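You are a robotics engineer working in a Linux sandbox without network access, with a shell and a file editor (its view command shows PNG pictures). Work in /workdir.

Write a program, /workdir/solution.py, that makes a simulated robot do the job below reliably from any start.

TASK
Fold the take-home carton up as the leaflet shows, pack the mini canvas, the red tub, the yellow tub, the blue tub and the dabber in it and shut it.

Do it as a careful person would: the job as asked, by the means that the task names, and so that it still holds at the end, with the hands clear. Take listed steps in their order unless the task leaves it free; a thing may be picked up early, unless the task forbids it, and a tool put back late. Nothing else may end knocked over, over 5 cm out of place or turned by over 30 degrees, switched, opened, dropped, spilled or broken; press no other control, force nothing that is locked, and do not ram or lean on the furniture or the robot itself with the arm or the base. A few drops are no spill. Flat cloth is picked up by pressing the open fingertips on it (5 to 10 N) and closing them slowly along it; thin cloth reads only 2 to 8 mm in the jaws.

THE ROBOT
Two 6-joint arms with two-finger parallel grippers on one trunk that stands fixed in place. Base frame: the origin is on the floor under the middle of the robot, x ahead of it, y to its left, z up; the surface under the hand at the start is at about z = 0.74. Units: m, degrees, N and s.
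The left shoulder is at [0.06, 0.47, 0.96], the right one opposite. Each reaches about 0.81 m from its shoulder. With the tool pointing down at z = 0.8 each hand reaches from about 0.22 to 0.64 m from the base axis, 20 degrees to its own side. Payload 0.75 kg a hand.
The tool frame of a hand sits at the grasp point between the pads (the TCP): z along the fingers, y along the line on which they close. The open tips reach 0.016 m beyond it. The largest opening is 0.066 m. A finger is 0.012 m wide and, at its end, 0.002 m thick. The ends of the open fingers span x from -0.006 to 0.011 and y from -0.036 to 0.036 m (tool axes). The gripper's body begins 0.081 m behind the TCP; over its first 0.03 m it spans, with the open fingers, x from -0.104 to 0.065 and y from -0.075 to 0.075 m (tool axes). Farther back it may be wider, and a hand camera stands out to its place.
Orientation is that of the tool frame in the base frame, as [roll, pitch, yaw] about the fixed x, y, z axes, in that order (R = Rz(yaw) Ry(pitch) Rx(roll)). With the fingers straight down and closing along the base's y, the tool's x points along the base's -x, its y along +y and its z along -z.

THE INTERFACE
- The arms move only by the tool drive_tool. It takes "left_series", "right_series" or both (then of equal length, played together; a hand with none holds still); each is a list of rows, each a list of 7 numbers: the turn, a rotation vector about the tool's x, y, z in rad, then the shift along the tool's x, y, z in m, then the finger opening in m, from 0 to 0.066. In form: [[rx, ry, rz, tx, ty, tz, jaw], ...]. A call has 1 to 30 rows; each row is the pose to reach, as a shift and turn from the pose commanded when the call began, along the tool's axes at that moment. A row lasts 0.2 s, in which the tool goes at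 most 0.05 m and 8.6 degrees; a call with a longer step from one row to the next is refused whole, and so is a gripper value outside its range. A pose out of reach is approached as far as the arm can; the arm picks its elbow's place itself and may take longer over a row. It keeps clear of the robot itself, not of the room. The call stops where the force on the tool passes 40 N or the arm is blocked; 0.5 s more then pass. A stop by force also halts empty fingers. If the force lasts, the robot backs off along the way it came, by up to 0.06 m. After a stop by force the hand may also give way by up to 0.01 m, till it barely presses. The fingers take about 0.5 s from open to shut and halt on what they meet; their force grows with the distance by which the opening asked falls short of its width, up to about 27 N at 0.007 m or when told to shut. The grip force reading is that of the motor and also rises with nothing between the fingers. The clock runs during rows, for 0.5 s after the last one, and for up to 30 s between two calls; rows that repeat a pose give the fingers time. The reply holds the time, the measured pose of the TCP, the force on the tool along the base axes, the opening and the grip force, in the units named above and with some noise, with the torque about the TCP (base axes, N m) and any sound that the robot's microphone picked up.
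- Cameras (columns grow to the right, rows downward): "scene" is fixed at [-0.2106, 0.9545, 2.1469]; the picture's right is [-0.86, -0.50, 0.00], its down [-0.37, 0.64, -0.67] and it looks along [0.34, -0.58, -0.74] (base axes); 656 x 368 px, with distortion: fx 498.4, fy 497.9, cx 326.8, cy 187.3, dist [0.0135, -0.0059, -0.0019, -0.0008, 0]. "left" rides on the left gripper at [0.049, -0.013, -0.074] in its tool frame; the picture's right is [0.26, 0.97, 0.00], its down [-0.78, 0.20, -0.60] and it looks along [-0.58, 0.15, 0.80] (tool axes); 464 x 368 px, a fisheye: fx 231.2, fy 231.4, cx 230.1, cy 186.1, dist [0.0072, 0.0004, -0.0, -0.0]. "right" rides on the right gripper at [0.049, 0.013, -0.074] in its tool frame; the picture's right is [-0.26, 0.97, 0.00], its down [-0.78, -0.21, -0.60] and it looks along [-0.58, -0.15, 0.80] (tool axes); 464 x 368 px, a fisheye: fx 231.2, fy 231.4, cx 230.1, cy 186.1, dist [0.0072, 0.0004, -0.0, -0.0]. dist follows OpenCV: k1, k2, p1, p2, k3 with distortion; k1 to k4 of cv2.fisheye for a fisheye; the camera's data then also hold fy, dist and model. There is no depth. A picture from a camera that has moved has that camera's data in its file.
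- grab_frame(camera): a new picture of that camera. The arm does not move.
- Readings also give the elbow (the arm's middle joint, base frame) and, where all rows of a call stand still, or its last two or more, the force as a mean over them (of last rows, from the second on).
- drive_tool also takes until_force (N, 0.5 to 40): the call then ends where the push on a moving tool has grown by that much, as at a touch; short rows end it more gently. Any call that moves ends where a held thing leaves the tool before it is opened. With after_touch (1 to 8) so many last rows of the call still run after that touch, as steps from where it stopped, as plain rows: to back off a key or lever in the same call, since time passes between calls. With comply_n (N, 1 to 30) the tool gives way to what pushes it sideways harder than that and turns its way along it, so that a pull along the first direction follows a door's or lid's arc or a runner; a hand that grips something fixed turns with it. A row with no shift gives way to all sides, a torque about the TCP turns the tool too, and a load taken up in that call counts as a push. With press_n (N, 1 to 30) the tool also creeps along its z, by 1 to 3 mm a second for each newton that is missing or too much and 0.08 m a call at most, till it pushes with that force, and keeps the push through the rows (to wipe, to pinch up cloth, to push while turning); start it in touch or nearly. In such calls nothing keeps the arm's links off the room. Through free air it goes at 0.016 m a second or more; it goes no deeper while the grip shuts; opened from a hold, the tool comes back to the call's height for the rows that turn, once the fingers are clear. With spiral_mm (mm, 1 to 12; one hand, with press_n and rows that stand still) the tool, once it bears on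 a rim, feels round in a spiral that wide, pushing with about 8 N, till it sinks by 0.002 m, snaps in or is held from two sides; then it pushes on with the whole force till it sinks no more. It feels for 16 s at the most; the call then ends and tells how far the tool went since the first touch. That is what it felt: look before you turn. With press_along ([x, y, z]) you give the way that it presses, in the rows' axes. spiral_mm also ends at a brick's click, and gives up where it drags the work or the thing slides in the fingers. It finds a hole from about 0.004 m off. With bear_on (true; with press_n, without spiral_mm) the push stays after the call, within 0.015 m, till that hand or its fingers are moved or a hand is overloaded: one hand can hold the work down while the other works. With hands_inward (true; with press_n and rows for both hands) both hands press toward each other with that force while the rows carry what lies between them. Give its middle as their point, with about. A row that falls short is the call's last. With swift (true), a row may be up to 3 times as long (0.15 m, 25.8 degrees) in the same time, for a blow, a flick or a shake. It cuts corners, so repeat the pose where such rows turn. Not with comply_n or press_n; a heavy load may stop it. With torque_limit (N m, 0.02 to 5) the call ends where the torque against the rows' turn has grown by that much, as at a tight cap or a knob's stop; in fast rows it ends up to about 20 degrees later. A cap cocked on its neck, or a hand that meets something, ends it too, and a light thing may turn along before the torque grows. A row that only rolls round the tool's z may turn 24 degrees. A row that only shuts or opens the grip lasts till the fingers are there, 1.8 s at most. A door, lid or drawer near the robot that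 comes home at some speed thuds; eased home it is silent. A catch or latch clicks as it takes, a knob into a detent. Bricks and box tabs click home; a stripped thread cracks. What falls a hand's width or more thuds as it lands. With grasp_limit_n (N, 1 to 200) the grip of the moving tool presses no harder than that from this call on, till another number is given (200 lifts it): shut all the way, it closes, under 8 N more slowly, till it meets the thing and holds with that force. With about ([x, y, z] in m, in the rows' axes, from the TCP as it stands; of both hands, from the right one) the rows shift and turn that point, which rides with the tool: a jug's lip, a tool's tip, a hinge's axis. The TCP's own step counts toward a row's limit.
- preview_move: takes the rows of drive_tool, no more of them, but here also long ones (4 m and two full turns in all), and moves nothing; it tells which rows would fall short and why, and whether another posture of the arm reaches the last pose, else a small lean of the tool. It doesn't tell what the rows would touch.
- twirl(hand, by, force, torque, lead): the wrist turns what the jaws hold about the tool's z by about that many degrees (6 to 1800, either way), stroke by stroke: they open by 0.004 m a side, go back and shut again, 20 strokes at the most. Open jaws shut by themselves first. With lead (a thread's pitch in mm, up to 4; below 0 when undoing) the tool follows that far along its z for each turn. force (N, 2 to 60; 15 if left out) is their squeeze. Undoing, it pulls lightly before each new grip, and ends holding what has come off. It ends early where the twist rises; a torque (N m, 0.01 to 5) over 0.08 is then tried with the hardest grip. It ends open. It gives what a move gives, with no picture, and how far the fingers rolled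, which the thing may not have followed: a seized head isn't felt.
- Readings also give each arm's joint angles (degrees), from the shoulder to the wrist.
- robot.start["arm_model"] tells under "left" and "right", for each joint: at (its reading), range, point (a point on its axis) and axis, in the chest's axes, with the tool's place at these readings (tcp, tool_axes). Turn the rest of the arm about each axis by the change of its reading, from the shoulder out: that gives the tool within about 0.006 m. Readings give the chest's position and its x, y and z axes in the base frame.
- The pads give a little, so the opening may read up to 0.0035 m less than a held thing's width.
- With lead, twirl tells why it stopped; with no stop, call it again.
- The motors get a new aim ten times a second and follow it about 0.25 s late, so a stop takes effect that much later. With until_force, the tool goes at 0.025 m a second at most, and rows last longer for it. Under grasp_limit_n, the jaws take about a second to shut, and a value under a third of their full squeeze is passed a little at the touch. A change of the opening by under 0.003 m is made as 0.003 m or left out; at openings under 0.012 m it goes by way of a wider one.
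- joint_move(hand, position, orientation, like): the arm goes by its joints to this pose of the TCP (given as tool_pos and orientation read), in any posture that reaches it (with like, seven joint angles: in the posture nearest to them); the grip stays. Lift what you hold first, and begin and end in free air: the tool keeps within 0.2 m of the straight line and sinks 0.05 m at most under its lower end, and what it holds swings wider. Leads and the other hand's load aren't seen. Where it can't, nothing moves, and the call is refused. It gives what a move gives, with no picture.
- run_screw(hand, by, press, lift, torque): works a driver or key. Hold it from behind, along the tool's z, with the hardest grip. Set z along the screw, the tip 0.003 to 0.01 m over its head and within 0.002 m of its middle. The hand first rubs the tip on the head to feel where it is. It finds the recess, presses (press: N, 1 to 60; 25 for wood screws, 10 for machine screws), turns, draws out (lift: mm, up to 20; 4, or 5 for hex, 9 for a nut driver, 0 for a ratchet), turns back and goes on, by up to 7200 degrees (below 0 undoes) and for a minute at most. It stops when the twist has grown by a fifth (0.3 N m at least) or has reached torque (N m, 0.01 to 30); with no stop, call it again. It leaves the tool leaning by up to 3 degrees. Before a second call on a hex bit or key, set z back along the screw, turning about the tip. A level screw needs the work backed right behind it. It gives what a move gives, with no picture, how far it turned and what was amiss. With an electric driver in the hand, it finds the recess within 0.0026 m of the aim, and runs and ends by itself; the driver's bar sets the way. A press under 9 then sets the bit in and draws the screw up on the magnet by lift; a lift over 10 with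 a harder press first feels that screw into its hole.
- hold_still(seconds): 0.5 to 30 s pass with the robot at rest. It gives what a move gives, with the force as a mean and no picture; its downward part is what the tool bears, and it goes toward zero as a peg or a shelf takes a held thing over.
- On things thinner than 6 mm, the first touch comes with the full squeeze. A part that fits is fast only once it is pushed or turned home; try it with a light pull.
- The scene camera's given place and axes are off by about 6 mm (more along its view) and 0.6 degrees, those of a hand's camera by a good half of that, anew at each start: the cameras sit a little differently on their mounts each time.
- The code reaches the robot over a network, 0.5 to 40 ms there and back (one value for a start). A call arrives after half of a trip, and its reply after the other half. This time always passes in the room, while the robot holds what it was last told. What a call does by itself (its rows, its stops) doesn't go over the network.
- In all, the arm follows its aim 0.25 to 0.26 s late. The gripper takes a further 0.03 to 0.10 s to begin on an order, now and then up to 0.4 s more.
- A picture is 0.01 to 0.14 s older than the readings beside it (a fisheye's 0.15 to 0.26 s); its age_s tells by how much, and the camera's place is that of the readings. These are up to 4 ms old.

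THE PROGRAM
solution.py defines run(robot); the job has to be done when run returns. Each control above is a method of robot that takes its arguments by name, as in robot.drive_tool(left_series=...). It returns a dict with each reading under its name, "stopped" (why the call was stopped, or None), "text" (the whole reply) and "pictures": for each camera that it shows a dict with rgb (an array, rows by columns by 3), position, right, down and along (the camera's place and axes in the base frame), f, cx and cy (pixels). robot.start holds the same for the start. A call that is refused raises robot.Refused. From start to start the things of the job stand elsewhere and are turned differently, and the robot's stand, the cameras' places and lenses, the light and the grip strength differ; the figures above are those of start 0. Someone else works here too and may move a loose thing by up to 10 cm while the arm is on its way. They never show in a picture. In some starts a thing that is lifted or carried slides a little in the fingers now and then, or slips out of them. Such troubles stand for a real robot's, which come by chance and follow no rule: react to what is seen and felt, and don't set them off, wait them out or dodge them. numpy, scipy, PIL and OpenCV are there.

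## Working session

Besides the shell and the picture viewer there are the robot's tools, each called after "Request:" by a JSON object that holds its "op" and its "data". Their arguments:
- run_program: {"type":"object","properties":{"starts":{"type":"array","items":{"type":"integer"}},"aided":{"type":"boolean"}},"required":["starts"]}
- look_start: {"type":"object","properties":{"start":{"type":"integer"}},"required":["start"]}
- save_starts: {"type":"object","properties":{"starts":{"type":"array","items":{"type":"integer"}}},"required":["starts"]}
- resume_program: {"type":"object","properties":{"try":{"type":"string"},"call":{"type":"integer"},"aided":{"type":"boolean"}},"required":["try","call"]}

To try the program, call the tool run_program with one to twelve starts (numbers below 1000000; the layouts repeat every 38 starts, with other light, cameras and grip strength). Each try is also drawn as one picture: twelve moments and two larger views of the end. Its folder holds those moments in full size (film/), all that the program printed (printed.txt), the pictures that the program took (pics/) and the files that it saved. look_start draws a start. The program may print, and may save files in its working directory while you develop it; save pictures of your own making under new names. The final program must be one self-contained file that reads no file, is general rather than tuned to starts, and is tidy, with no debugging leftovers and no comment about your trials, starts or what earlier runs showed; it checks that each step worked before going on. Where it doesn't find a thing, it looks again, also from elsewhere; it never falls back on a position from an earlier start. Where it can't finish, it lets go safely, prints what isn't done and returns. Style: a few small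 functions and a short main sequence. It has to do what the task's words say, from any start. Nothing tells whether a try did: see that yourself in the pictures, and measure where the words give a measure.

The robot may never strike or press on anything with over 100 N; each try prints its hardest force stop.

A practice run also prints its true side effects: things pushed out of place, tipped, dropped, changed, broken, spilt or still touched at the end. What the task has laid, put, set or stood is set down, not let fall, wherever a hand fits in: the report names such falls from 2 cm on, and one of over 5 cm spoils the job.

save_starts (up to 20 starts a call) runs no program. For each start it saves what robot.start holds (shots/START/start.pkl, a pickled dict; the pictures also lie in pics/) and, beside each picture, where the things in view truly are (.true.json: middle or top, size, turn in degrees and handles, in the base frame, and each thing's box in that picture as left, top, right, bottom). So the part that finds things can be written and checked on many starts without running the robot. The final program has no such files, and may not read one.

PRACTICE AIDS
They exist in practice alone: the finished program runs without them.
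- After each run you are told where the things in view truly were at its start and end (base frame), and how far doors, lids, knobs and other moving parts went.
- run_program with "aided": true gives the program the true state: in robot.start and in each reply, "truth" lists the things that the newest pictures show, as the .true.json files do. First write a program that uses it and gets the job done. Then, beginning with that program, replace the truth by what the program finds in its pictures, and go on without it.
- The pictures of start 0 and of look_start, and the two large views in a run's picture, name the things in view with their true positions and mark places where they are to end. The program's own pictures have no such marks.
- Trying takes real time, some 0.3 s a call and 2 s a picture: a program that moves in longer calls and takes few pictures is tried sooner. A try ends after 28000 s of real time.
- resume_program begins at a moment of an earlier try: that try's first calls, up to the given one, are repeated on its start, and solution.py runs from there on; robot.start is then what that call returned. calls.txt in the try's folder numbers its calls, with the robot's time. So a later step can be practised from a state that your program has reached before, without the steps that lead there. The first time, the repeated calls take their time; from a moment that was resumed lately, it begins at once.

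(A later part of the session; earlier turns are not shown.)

```bash
cd /workdir; ls; ls dev sim scratch | head -120; wc -l dev/*.py; cat b.sh r.sh f.sh
```

```text
__pycache__
b.sh
dev
f.sh
pics
r.sh
runs
scratch
shots
sim
solution.py
start0
dev:
act1.py
act2.py
act3.py
act4.py
act5.py
act6.py
cam0.py
core0.py
e1.py
e2.py
e3.py
e4.py
e5.py
e6.py
e7.py
e8.py
e9.py
f1.py
f2.py
f3.py
f4.py
f5.py
f6.py
f7.py
f8.py
g1.py
g2.py
g3.py
g4.py
g5.py
g6.py
geo1.py
h1.py
h2.py
kin0.py
lab0.py
lab1.py
model0.py
p1.py
p2.py
p3.py
p4.py
rig1.py
track0.py

scratch:
a.png
armfit.py
armfit2.py
b.png
bundle.py
edge.py
fing.py
fing2.py
flatfit.py
geo.py
l.png
lay.py
lib.py
lv.py
m.png
meanblank.npy
o1.txt
r.png
rect.py
t.py
top.py
v.py
w.py
zoom.py

sim:
go.py
sim.py
states.py
   169 dev/act1.py
   219 dev/act2.py
   213 dev/act3.py
   240 dev/act4.py
   335 dev/act5.py
   331 dev/act6.py
    32 dev/cam0.py
    66 dev/core0.py
    24 dev/e1.py
    21 dev/e2.py
    15 dev/e3.py
    23 dev/e4.py
    18 dev/e5.py
    26 dev/e6.py
    21 dev/e7.py
    26 dev/e8.py
    24 dev/e9.py
     9 dev/f1.py
     2 dev/f2.py
     5 dev/f3.py
     6 dev/f4.py
     6 dev/f5.py
     4 dev/f6.py
    35 dev/f7.py
     4 dev/f8.py
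    29 dev/g1.py
    54 dev/g2.py
    22 dev/g3.py
    52 dev/g4.py
    25 dev/g5.py
    40 dev/g6.py
    20 dev/geo1.py
    36 dev/h1.py
    36 dev/h2.py
    25 dev/kin0.py
   127 dev/lab0.py
    92 dev/lab1.py
    50 dev/model0.py
    43 dev/p1.py
    36 dev/p2.py
    36 dev/p3.py
    58 dev/p4.py
   145 dev/rig1.py
   141 dev/track0.py
  2941 total
#!/bin/bash
cd /workdir/dev; cat geo1.py cam0.py model0.py kin0.py track0.py rig1.py lab1.py "$@" > ../solution.py; echo 'OPT={}' >> ../solution.py; python3 -m py_compile ../solution.py
#!/bin/bash
# r.sh try call files...
T=$1; N=$2; shift 2; /workdir/b.sh "$@"
python3 - <<PY
import pickle,glob
S=pickle.load(open(sorted(glob.glob('/workdir/runs/$T*'))[-1]+'/states.pkl','rb'))
open('/workdir/solution.py','a').write('\nRESUME=($N,%r)\n'%S[$N])
PY
#!/bin/bash
grep -v -e '^ see' -e '^  *[lr]:' -e '^ *$' -e ' lay t' -e 'back t' "$@" | cut -c1-165
```

```bash
cd /workdir; cat dev/act6.py
```

```text
BULK = np.array([(0, y, -92, 23) for y in (-56, -28, 0, 28, 56)] + [(-76, 0, -120, 33), (-35, 0, -120, 33), (42, -10, -88, 24), (42, 10, -88, 24), (0, 0, -160, 36), (0, 0, -200, 40)]) / 1000
CREASE_STIFFNESS = 3.5
PARK = {h: pose(aim(-Z, Y), [0.33, 0.33 * k, 0.93]) for h, k in (('left', 1), ('right', -1))}
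STILL = np.zeros(3)
SPAN = dict(side=48.5, front=48.2, top=6.8, inner=44.6, back=48., lid=183.2, wing=40.6, flap=38.7)

def other(h): return HANDS[h == 'left']
def raised(T, mm): return pose(T[:3, :3], T[:3, 3] + Z * mm / 1000)
def rest_after(angle): return 0.6 * (angle - 14)
def moment(angle, rest=0.): return CREASE_STIFFNESS * max(0, angle - max(rest, rest_after(angle)))
def way(angle): return np.exp(1j * np.radians(angle))

def reach_of(rig, name):
    """The length in mm and the slope of the line from a crease to the free edge that it carries."""
    angles = rig.belief.angles(); chain = ['front', 'top', 'inner']
    chain = chain[chain.index(name):] if name in chain else [name]
    end = sum(SPAN[n.rstrip('LR')] * np.exp(1j * np.radians(a)) for n, a in zip(chain, np.cumsum([angles[n] for n in chain])))
    return abs(end), np.angle(end, deg=True)

def comfort(h, T):
    """How many degrees the arm has left to its nearest limit at this pose."""
    q = solve(h, T)[0]
    return min(70 - q[1], (q[2] - 25) / 2, q[4] - 12, 126 - q[4], (175 - abs(q[3])) / 2, (175 - abs(q[5])) / 2)

def balls(h, T):
    """Spheres (centre, radius) that cover a gripper and its forearm."""
    elbow, wrist = chain(h, solve(h, T)[0])[1][2:4]
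    return np.vstack([apply(T, BULK[:, :3]), np.linspace(elbow, wrist, 6)[:-1]]), np.r_[BULK[:, 3], [0.04] * 5]

def room(h, T, panels=(), beside=()):
    """The least distance in mm from an arm to the table, the robot's stand, the carton and the other arm."""
    c, r = balls(h, T); gaps = [c[:, 2] - TABLE_Z, np.hypot(np.clip(c[:, 0] - 0.175, 0, 1), np.clip(c[:, 2] - 0.825, 0, 1))]
    for F, (m, k) in zip(panels, itertools.cycle(HULLS)):
        p = apply(inv(F), c); gaps.append(np.hypot(np.clip((p[:, :2] @ m.T - k).max(1), 0, None), p[:, 2]))
    gaps += [(np.linalg.norm(c[:, None] - c2, axis=2) - r2).min(1) - 0.015 for c2, r2 in beside]
    return 1000 * (np.min(gaps, 0) - r).min()

class Stance:
    """A hand astride a crease. Places are in mm: x outward from the crease, y along it, z up from the parent panel."""
    yaw = 0.
    def __init__(s, rig, hand, name, along, lean, tilt, side):
        s.rig, s.hand, s.name, s.along, s.lean, s.tilt, s.side = rig, hand, name, along, lean, tilt, side
    def locate(s, panels=None):
        parent, point, axis, _ = PANELS[s.name]; out = np.cross(Z, axis)
        F = (s.rig.belief.frames() if panels is None else panels)[NAMES.index(parent)]
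        s.frame = F @ pose(np.column_stack([out, np.cross(Z, out), Z]), point + abs(axis) * s.along / 1000 + Z * CARD / 2)
        return s
    def axes(s, tilt=0.): return rot(Z, -np.clip(s.lean, -s.yaw, s.yaw)) @ rot(Y, -s.tilt - tilt) @ rot(X, s.lean) @ aim(-Z, s.side * X)
    def row(s, finger, x, z, gap, tilt=0., push=STILL, y=0., jaw=None):
        """Puts the inner (-1) or outer (1) fingertip at a place; tilt leans the wrist inward."""
        R = s.axes(tilt); corner = TIP + [-0.0049 * np.clip(R[2, 0] * 12, -1, 1), finger * s.side * gap / 2000, 0]
        return s.frame @ pose(R, np.array([x, y, z]) / 1000 - R @ corner), max(0, gap if jaw is None else jaw) / 1000, s.frame[:3, :3] @ push
    def bulge(s, finger, toward, depth, tilt=0.):
        """How far the finger's last stretch stands out from its tip in a direction."""
        R = s.axes(tilt); foot = 3.7 - 4.9 * np.clip(R[2, 0] * 12, -1, 1)
        hull = [(x - foot, finger * s.side * y, -d) for d in (0, depth) for x in (-1.2 - .346 * d, 8.6 + .209 * d) for y in (.092 * d, 2.2 + .406 * d)]
        return (hull @ R.T @ toward).max()
    def look(s, tag=''):
        s.rig.see(s.hand, tag); s.locate(); return reach_of(s.rig, s.name)[1]
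    def approach(s, row, height=40):
        s.rig.travel({s.hand: raised(row[0], height)}, {s.hand: row[1]})
    def enter(s, row):
        s.rig.drive({s.hand: [row]}); s.rig.settle({s.hand: row[0]}, 0.002, 1)

def some(rows, n=6): return [rows[k][0] for k in np.unique(np.linspace(0, len(rows) - 1, n).round().astype(int))]

def choose(rig, name, path, hand, alongs, tilts=(0,), leans=(-30, -18, -8, 8, 18, 30), beside=(), cost=0.12, later=None):
    """The stance in which this path leaves the arm the most play; earlier tilts and places are preferred."""
    panels = rig.belief.frames(); best = -np.inf, None; beside = [balls(other(hand), T) for T in beside]
    hurdles = [rig.belief.carton() @ F for F in fold({**rig.belief.angles(), **(later or {})}).values()]
    for along, tilt, lean, side in itertools.product(alongs, tilts, leans, (1, -1)):
        stance = Stance(rig, hand, name, along, lean, tilt, side).locate(panels); poses = some(path(stance))
        price = cost * abs(lean) + min(2, 20 * cost) * tilts.index(tilt) + abs(along - alongs[0]) / 20 + abs(solve(hand, poses[0])[0] - rig.arm[hand].q).max() / 100
        score = min(15, *(comfort(hand, T) for T in poses)) - price
        if score > best[0]: score = min(score, *(room(hand, T, hurdles, beside) / 2 - price for T in poses))
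        if score > best[0]: best = score, stance
    st = best[1]; print(f' stance {name} {st.hand} along {st.along} lean {st.lean} tilt {st.tilt} side {st.side} score {best[0]:.1f}') #dev
    return best[1]

def rim(length, angle):
    """The outer corner of a flap's free edge."""
    return np.array([length * cosd(angle) + 1.4 * sind(angle), length * sind(angle) - 1.4 - 1.4 * cosd(angle)])

def pair(rig, name, path, hand, alongs, hold, hold_tilts=(0, 15, -15, 30, -30, 42, -42), later=None, **ranges):
    """Stances for the working hand and for the one that holds the carton down; hold is a crease, places along it and a distance inside it."""
    def holding(beside):
        return choose(rig, hold[0], lambda st: [st.row(1, -hold[2], 0, 0)], other(hand), hold[1], hold_tilts, (-42, -30, -15, 0, 15, 30, 42), beside, 0.03, later)
    worker = choose(rig, name, path, hand, alongs, beside=[holding(()).row(1, -hold[2], 0, 0)[0]], **ranges)
    return worker, Holder(holding(some(path(worker))), hold[2])

def bear(rig, rows, reading):
    """Presses the way that these rows push till each arm's force reading is about that."""
    force = {h: max(2, np.linalg.norm(rig.arm[h].push)) for h in rows}
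    for _ in range(4):
        more = {h: np.clip(0.6 * (reading - np.linalg.norm(rig.arm[h].force)), -3, min(7, 22 - force[h])) for h in rows}
        if max(map(abs, more.values())) < 1.5: break
        force = {h: force[h] + more[h] for h in rows}
        if not rig.drive({h: [(*row[:2], force[h] * unit(row[2]))] for h, row in rows.items()}): break
    print('  bears', *[f'{force[h]:.1f} reads {rig.arm[h].force.round(0)}' for h in rows]) #dev
    return force

class Holder:
    """One hand's fingertips, pressing the carton down on the table."""
    def __init__(s, stance, inside):
        s.stance, s.rig, s.hand, s.inside = stance, stance.rig, stance.hand, inside
        s.stance.approach(s.row(), 70); s.stance.look('hold')
        s.rig.drive({s.hand: [s.row(35), s.row(8), s.row(0, 2)]}, grasp_limit_n=200)
        s.force = bear(s.rig, {s.hand: s.row(0, 1)}, 28)[s.hand]
    def row(s, height=0., force=0., push=STILL): return s.stance.row(1, -s.inside, height, 0)[:2] + (-force * Z - 0.55 * push * [1, 1, 0],)
    def lift(s): s.rig.drive({s.hand: [s.row(0, 2), s.row(10), s.row(70)]})
    def work(s, rows, every=99, tag='', **options):
        """Drives the other hand under load, a few rows at a time, and braces the carton against it."""
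        hand = other(s.hand); arm = s.rig.arm[hand]
        every = min(every, OPT.get('every', 99)) #dev
        for k in range(0, len(rows), every):
            if k and np.linalg.norm(arm.force) < 22: arm.catch_up(0.7, 3)
            ok = s.rig.drive({hand: rows[k:k + every], s.hand: [s.row(0, s.force, r[2]) for r in rows[k:k + every]]}, **options)
            if OPT.get('log'): s.rig.snap(hand); s.rig.state(tag, hand, s.hand) #dev
            if not ok: break
        arm.trim[:] = 0
        return ok

def steps(start, end, size): return np.linspace(start, end, int(abs(end - start) / size) + 2)

def scoop_row(st, length, start, angle, inward=0., down=0., back=0., lift=0.):
    """The outer finger's pad against a flap's cut edge, the tip a little below it."""
    overlap = max(min(13, rim(length, max(0, start))[1] + 2.8), np.interp(angle, [42, 72], [0, 13])); x, z = rim(length, max(0, angle))
    return st.row(1, x + back + overlap * np.tan(np.radians(max(-12, angle - 90))), z - overlap + lift, 62, push=np.array([-inward, 0, -down]))

def scoop(rig, name, hand, alongs, hold):
    """Pushes on a flap's cut edge, takes it up by friction and stands it up."""
    length, start = reach_of(rig, name); arm = rig.arm[hand]
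    st, holder = pair(rig, name, lambda s: [scoop_row(s, length, 0, a) for a in (0, 45, 100)], hand, alongs, hold, tilts=(-7,), leans=(-25, -16, -8, 0, 8, 16, 25), cost=0.5 if start < 10 else 0.15)
    at = lambda *a, **k: scoop_row(st, length, start, *a, **k)
    st.approach(at(start, back=5, lift=5)); start = st.look('scoop')
    for attempt in range(4):
        if start > 38: break
        press, push = (9, 3)[attempt % 2] * (start < 2), np.interp(start, [2, 20], [9.5, 5])
        st.enter(at(start, back=6, lift=5)); start = st.look('low'); st.enter(at(start, back=5, lift=4))
        holder.work([at(start, 0, 1, 4), at(start, 0, 2 * (start < 10), -1), at(start, push, 2 * (start < 10))] + [at(start, push, 2 * (start < 10))])
        if start < 2:
            push += np.clip(7.5 - arm.grip, -2, 4); holder.work([at(start, push, press)] * 2)
        g0 = arm.grip #dev
        holder.work([at(start + a, push) for a in (1.5, 3, 5, 7, 9, 12, 15, 18, 22)]); g1 = arm.grip
        if arm.grip > 0.8 or start > 10:
            holder.work([at(a, np.interp(a, [22, 45, 70], [push, .7 * push, 3.5])) for a in steps(start + 28, 100, 7)], 6)
            holder.work([st.row(1, 12, length, 62), st.row(1, 25, length + 14, 62), st.row(1, length + 8, length + 10, 62)])
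        else: holder.work([at(start + 30, 0, 0, 4), at(start + 20, 0, 0, 14, 3)])
        before, start = start, st.look('scooped')
        t = rig.truth['carton']; print(f'SCOOP {st.name} lean {st.lean} N{press} F{push:.0f} g{g0} {g1} {before:.1f} -> {start:.1f}', t['centre'][:2], t['yaw']) #dev
    holder.lift()

def lay_path(st, length, start, top):
    """The back of the shut fingers bears on a flap's edge and presses it right over."""
    def at(angle, load=1., back=0., lift=0.):
        tilt = np.clip((angle - 80) / 2, max(st.tilt, -12), 18); face = max(angle, 112 + tilt); overlap = np.interp(angle, [90, 130], [17, 9])
        p = (length - 1.4j) * way(angle) - overlap * way(face) + 2.2 * sind(face)
        force = load * moment(angle, start) / length / cosd(face - angle) * np.interp(angle, [125, 135], [1, 1.25])
        return st.row(-1, p.real + back, p.imag - 1.4 + lift, 0, tilt - st.tilt, force * np.array([-sind(face), 0, cosd(face)]))
    return [at(start, 0, 9, 22), at(start, 0, 8)], [at(a) for a in steps(start, top, 11)] + [at(top)], [at(130, .4), at(95, 0), at(85, 0, 6, 35)]

def lay(rig, name, hand, alongs, top, hold):
    """Folds a raised flap right over, so that it springs back to about upright; a side takes both hands for the last of it."""
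    length, start = reach_of(rig, name); both = name.startswith('side')
    st, holder = pair(rig, name, lambda s: lay_path(s, length, 50, top)[1], hand, alongs, hold, tilts=(-10, 0))
    st.approach(lay_path(st, length, start, top)[0][0], 5); first, over, back = lay_path(st, length, st.look('lay'), top); st.enter(first[1])
    if holder.work(over, 4, 'lay') and both:
        st.look('over'); holder.stance.locate(); slant = np.array([-.3, 0, -1]); on = lambda z: holder.stance.row(1, -38, z, 0, push=slant)
        rig.state('over', hand) #dev
        holder.work([lay_path(st, length, start, a)[1][-1] for a in (148, 155)])
        down = {hand: st.row(-1, -36, 14, 0, 18 - st.tilt, slant)}
        bear(rig, down, 32); rig.snap(hand); rig.state('one', hand) #dev
        rig.drive({holder.hand: [holder.row(0, 2), holder.row(15), holder.row(38), on(38), on(24)]})
        down[holder.hand] = on(12)
        for reading in (27, 33):
            bear(rig, down, reading); rig.snap(hand); rig.state('two', hand) #dev
        rig.drive({holder.hand: [on(14), on(45), holder.row(45), holder.row(8), holder.row(0, holder.force)], hand: [(*down[hand][:2], 7 * down[hand][2])] * 5})
    holder.work(back); st.look('laid')
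    rig.state('laid', st.hand) #dev
    holder.lift()

def slide(rig, target):
    """Both hands press lightly on the carton and carry it over the table."""
    spots = {'left': [190, 170], 'right': [-55, -40]}
    moves = [np.eye(4), target @ inv(rig.belief.carton())]
    def path(s): return [(move @ s.row(1, -91, 0, 0)[0],) for move in moves]
    st = {h: choose(rig, 'sideL', path, h, v, (0, 15, -15), (-42, -30, -15, 15, 30, 42), cost=0.03) for h, v in spots.items()}
    def row(s, height, force=0., move=np.eye(4)):
        T = s.row(1, -91, height, 0)[0]; shift = apply(move @ T, TIP) - apply(T, TIP)
        return move @ T, 0, force * (0.55 * shift / (np.linalg.norm(shift) + 0.01) - Z)
    rig.travel({h: row(s, 60)[0] for h, s in st.items()}, dict.fromkeys(HANDS, 0))
    for s in st.values(): s.look('slide')
    move = target @ inv(rig.belief.carton())
    rig.drive({h: [row(s, 20)] for h, s in st.items()}, grasp_limit_n=200); rig.settle({h: row(s, 20)[0] for h, s in st.items()}, 0.004, 1)
    rig.drive({h: [row(s, 6), row(s, 0, 7)] for h, s in st.items()})
    rig.drive({h: [row(s, 0, 7, move)] * 2 for h, s in st.items()}, step=0.01, turn=2.5)
    rig.drive({h: [row(s, 5, 0, move), row(s, 60, 0, move)] for h, s in st.items()})
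    rig.snap('left'); rig.state(f'slid to {target[:2, 3]}', 'left') #dev

def ear_path(st, end, wall, start, height=21):
    """The inner finger walks an ear round its crease, then the jaws press it flat on the side wall."""
    up, out, on = np.array([cosd(wall), 0, sind(wall)]), np.array([sind(wall), 0, -cosd(wall)]), end * Y
    def at(angle, load=1., gap=None, lift=0.):
        radius = np.interp(angle, [0, 70, 130], [47, 39, 37]); face = cosd(angle) * out + sind(angle) * on
        p = (height + lift) * up + radius * (cosd(angle) * on - sind(angle) * out) + face * (1.4 + st.bulge(-1, -face, 44 - height))
        force = -load * 0.3 * moment(angle, start) / radius * (face if angle < 95 else on * 1.3)
        return st.row(-1, p[0], p[2] - 1.4, gap or np.clip(4 - p @ out + np.interp(angle, [70, 110], [15, 0]), 12, 66), push=force, y=p[1])
    p = height * up - 5 * out; shut = st.row(-1, p[0], p[2] - 1.4, 7, y=-31 * end, jaw=0)
    around = [at(a) for a in np.linspace(start, 135, int((135 - start) / 13) + 2)]
    return [at(start - 14, 0)] + around, [shut, shut], [at(135, .7), at(110, .3), at(80, 0), at(75, 0, lift=40)]

def fold_ear(rig, name, hand):
    side = 'side' + name[-1]; along = 93.3 * (1 if name[0] == 'b' else -1); end = np.sign(along) * (1 if name[-1] == 'R' else -1)
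    path = lambda s: ear_path(s, end, rig.belief.angles()[side], rig.belief.angles()[name])
    st, holder = pair(rig, side, lambda s: sum(path(s)[:2], []), hand, [along], (side, [-k * along for k in (.4, .2, .6, .8)], 60), tilts=(-15, -8, 0), leans=(-42, -30, -18, -8, 8, 18, 30, 42))
    st.approach(path(st)[0][0]); st.look('ear'); around, pinch, back = path(st); st.enter(around[0])
    holder.work(around[1:], 6, name) and holder.work(pinch, tag='pinch', grasp_limit_n=14)
    holder.work(back, tag='back'); st.look('eared')
    rig.state('eared', st.hand) #dev
    holder.lift()
    return rig.belief.angles()[name]

def lip_point(name, wall, lip, short, off=0.):
    """A place short of the inner wall's or the lid's end, as outward + i upward from the wall's foot."""
    top, length = (SPAN['top'], SPAN['inner']) if name == 'front' else (0, SPAN['lid'])
    return SPAN[name] * way(wall) + top * way(wall + lip / 2) + (length - short - 1j * off) * way(wall + lip)

def front_angles(rig):
    angles = rig.belief.angles(); return angles['front'], angles['top'] + angles['inner']


def lip_row(st, wall, lip, overlap, tilt, gap, inward, down, back=0.):
    """The inner fingertip on the outside of the inner wall; the outer one by gap behind the front wall, or beside it."""
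    face = 112 + tilt; edge = lip_point(st.name, wall, lip, 0, 1.4)
    p = edge - min(overlap, (edge.imag - 2) / sind(face)) * way(max(wall + lip, face)) + back
    gap = 0 if gap < 0 else np.clip(gap + (1.4 + (p * way(-wall)).imag) / sind(wall - tilt), 0, 64)
    return st.row(-1, p.real, p.imag - 1.4, gap, tilt, np.array([-inward, 0, -down]))

#        wall, lip, overlap, tilt, gap, inward, down
ROLL = [(30, 12, 16, -38, -1, 0, 0), (44, 26, 16, -38, -1, 1, 0), (54, 42, 16, -42, -1, 1.5, 0), (60, 60, 16, -48, -1, 2, 1), (62, 72, 15, -50, 8, 2, 1),
        (72, 64, 14, -52, 0, 3, 1), (82, 56, 13, -54, 0, 3, 1), (89, 52, 12, -54, 0, 4, 1), (90, 65, 11, -46, 0, 4, 2), (90, 80, 10, -36, 0, 4, 3), (90, 95, 10, -26, 0, 4, 5),
        (90, 110, 10, -16, 0, 4, 6), (90, 125, 11, -8, 0, 4, 6), (90, 140, 12, -3, 0, 4, 5), (90, 155, 14, 0, 0, 4, 4), (90, 170, 16, 0, 0, 4, 3)]
def roll_path(st, wall, lip):
    """The inner finger turns the lip over, the outer one stands the wall up, and the inner one rolls the lip down inside."""
    rows = [(wall, lip, 16, -38, -1, 0, 0, back) for back in (10, 0)] + [r for r in ROLL if r[0] + r[1] > min(wall + lip + 10, 125)]
    shut = st.row(-1, -8, 20, 9.5, push=-4 * X, jaw=0)
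    return [lip_row(st, *r) for r in rows], [shut, shut], [st.row(-1, -18, 25, 30), st.row(-1, -18, 75, 30)]

def roll_front(rig, hand):
    st, holder = pair(rig, 'front', lambda s: sum(roll_path(s, *front_angles(rig)), []), hand, [0], ('front', [0, -20, 20, -40, 40], 140), leans=(-18, -8, 0, 8))
    st.approach(roll_path(st, *front_angles(rig))[0][0]); st.look('front')
    over, pinch, back = roll_path(st, *front_angles(rig)); st.enter(over[0])
    holder.work(over[1:], 2, 'over') and holder.work(pinch, tag='pinch', grasp_limit_n=16)
    holder.work(back, tag='back'); st.look('rolled')
    rig.state('rolled', st.hand) #dev
    holder.lift()

def grip_row(st, radius, angle, gap=0., clear=0.):
    p = (radius + clear) * way(angle); return st.row(0, p.real, p.imag - 1.4, gap, angle - 90)

def swung(rig, name, row, angle, share=1.):
    """A row carried round one of the base's creases; the hand turns by a share of the angle."""
    C = rig.belief.carton(); point, axis = apply(C, PANELS[name][1]), C[:3, :3] @ PANELS[name][2]; held = apply(row[0], TIP)
    R = rot(axis, angle * share) @ row[0][:3, :3]
    return pose(R, point + rot(axis, angle) @ (held - point) - R @ TIP), *row[1:]

def rock(rig, name, hand, along, hold, top, share=1.):
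    """Holds a panel flat and tips the rest of the carton up by its near side, which creases that panel."""
    def path(st):
        angle = rig.belief.angles()['sideL']; held = grip_row(st, 26, angle)
        arc = lambda *angles: [swung(rig, name, held, -a, share) for a in angles]
        return [grip_row(st, 26, angle, 30)], [held] * 2, arc(*np.linspace(5, top, 9), top * .75, top * .5), arc(top * .3, 5, 0) + [grip_row(st, 26, angle, 30), grip_row(st, 26, angle, 30, 50)]
    st, holder = pair(rig, 'sideL', lambda s: sum(path(s), []), hand, [along], hold, leans=(-30, -18, -8, 8, 18, 30), hold_tilts=(0, -15))
    st.approach(path(st)[0][0]); st.look('rock'); first, grip, up, down = path(st); st.enter(first[0])
    holder.work(grip, grasp_limit_n=12, tag='grip'); holder.work(up, 99, 'rock'); holder.lift()
    rig.drive({st.hand: down}); st.look('rocked')
    rig.state('rocked', st.hand) #dev

def lift_lid(rig, top=62):
    """Takes the near wing and lifts the lid by it, so that it stays off the table."""
    def path(st):
        angle = rig.belief.angles()['wingL']; held = grip_row(st, 22, angle)
        arc = lambda *angles: [swung(rig, 'back', held, a, .6) for a in angles]
        return [grip_row(st, 22, angle, 30)], [held] * 2, arc(*np.linspace(5, top, 9), top * .7, top * .4), [swung(rig, 'back', grip_row(st, 22, angle, 30, c), top * .4, .6) for c in (0, 0, 50)]
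    st, holder = pair(rig, 'wingL', lambda s: sum(path(s), []), 'left', [250], ('sideL', [-30, -10], 91), later=dict(back=90, lid=45), leans=(-30, -18, 18, 30))
    st.approach(path(st)[0][0]); st.look('lid'); first, grip, up, off = path(st); st.enter(first[0])
    holder.work(grip, grasp_limit_n=10, tag='grip'); holder.work(up, 99, 'lid'); holder.work(off); st.look('lifted')
    rig.state('lifted', st.hand) #dev
    return holder

RAISE = [(30, 20, 22, -45, -1, .5, 0), (50, 40, 22, -45, -1, .5, 0), (55, 35, 90, -48, -1, .5, 0), (60, 26, 150, -50, -1, 1, 0), (62, 0, 197, -50, -1, 2, 0), (76, 0, 197, -50, -1, 3, 0), (90, 0, 197, -50, -1, 4, 0)]
SHUT = [(57, 20, 138, -68, -1, .5, 0), (72, 28, 138, -60, -1, 1, 0), (84, 34, 138, -50, -1, 1.5, .5), (90, 42, 138, -45, -1, 1.5, 1.2), (90, 52, 138, -45, -1, 1.5, 1.6), (90, 62, 136, -42, -1, 1.2, 2.2), (90, 70, 135, -40, -1, 1, 2.6), (90, 76, 135, -38, -1, .8, 2.8)]
def back_path(st, wall, lid):
    return [lip_row(st, *r) for r in [(wall, lid, 22, -45, -1, 0, 0, back) for back in (14, 0)] + [r for r in RAISE if r[0] + r[1] > min(wall + lid + 10, 85)]]

def raise_back(rig, holder):
    angles = lambda: [rig.belief.angles()[n] for n in ('back', 'lid')]
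    st = choose(rig, 'back', lambda s: back_path(s, *angles()), 'left', [0], leans=(-30, -18, -8, 0, 8, 18, 30), beside=[holder.row()[0]], later=dict(back=90, lid=90))
    rig.travel({st.hand: raised(back_path(st, *angles())[0][0], 50)}, {st.hand: 0}); st.look('back'); rows = back_path(st, *angles()); st.enter(rows[0])
    holder.work(rows[1:], 3, 'raise'); holder.work([rows[-3], st.row(-1, 130, 70, 0, -50), st.row(-1, 210, 200, 0, -30)]); st.look('raised')
    rig.state('raised', st.hand) #dev
    holder.lift()

def shut(rig):
    angles = lambda: [rig.belief.angles()[n] for n in ('back', 'lid')]
    stop = lambda s, x=1.4, z=38, push=0: s.row(1, x, z, 0, -45, push * -X)
    def path(s):
        wall, lid = angles()
        return [lip_row(s, *r) for r in [(wall, lid, 138, -68, -1, 0, 0, back) for back in (22, 0)] + [r for r in SHUT if r[0] + r[1] > wall + lid + 8]]
    front = choose(rig, 'front', lambda s: [stop(s), s.row(1, -25, 52, 0, -30)], 'right', [0], leans=(-18, -8, 0, 8, 18))
    st = choose(rig, 'back', path, 'left', [0], leans=(-30, -18, -8, 0, 8, 18, 30), later=dict(back=90, lid=90))
    front.approach(stop(front, 8)); front.look('stop'); front.enter(stop(front, 5)); front.enter(stop(front))
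    rig.travel({st.hand: st.row(-1, 210, 200, 0, -30)[0]}, {st.hand: 0}); rig.drive({st.hand: [st.row(-1, 170, 110, 0, -60)]})
    st.look('back'); rows = path(st); st.enter(rows[0])
    for k in range(1, len(rows), 2):
        rig.drive({st.hand: rows[k:k + 2], front.hand: [stop(front, push=1)] * len(rows[k:k + 2])}); rig.arm[st.hand].catch_up(.4, 1)
        rig.see('right', 'shut'); rig.state('shut', 'left', 'right') #dev
    mark(rig, 'over') #dev
    last = lip_row(st, 90, 86, 135, -38, -1, .5, 4)
    for a, b in (([stop(front, 8), stop(front, 6, 68)], rows[-1]), ([stop(front, -5, 68), stop(front, -17, 66, 2)], rows[-1]), ([stop(front, -17, 64, 2)], last), ([stop(front, 10, 70)], last)):
        rig.drive({front.hand: a, st.hand: [b] * len(a)})
        rig.see('right', 'tuck'); rig.state('tuck', 'right', 'left') #dev
    last = lip_row(st, 90, 90, 135, -38, -1, .5, 4)
    for a in ([front.row(1, 10, 100, 0, -35), front.row(1, -22, 95, 0, -30)], [front.row(1, -22, 49, 0, -30, -3 * Z)], [front.row(1, -22, 48, 0, -30, -9 * Z)]):
        rig.drive({front.hand: a, st.hand: [last] * len(a)})
        rig.snap('right'); rig.state('press', 'right', 'left') #dev
    mark(rig, 'pressed') #dev
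    rig.drive({st.hand: [st.row(-1, -48, 60, 0, -38), st.row(-1, 60, 120, 0, -38)]})
    rig.snap('left'); rig.state('left off', 'left') #dev
    rig.drive({front.hand: [front.row(1, -22, 58, 0, -30), front.row(1, 30, 110, 0, -30)]})
    rig.snap('right'); rig.state('right off', 'right') #dev
```

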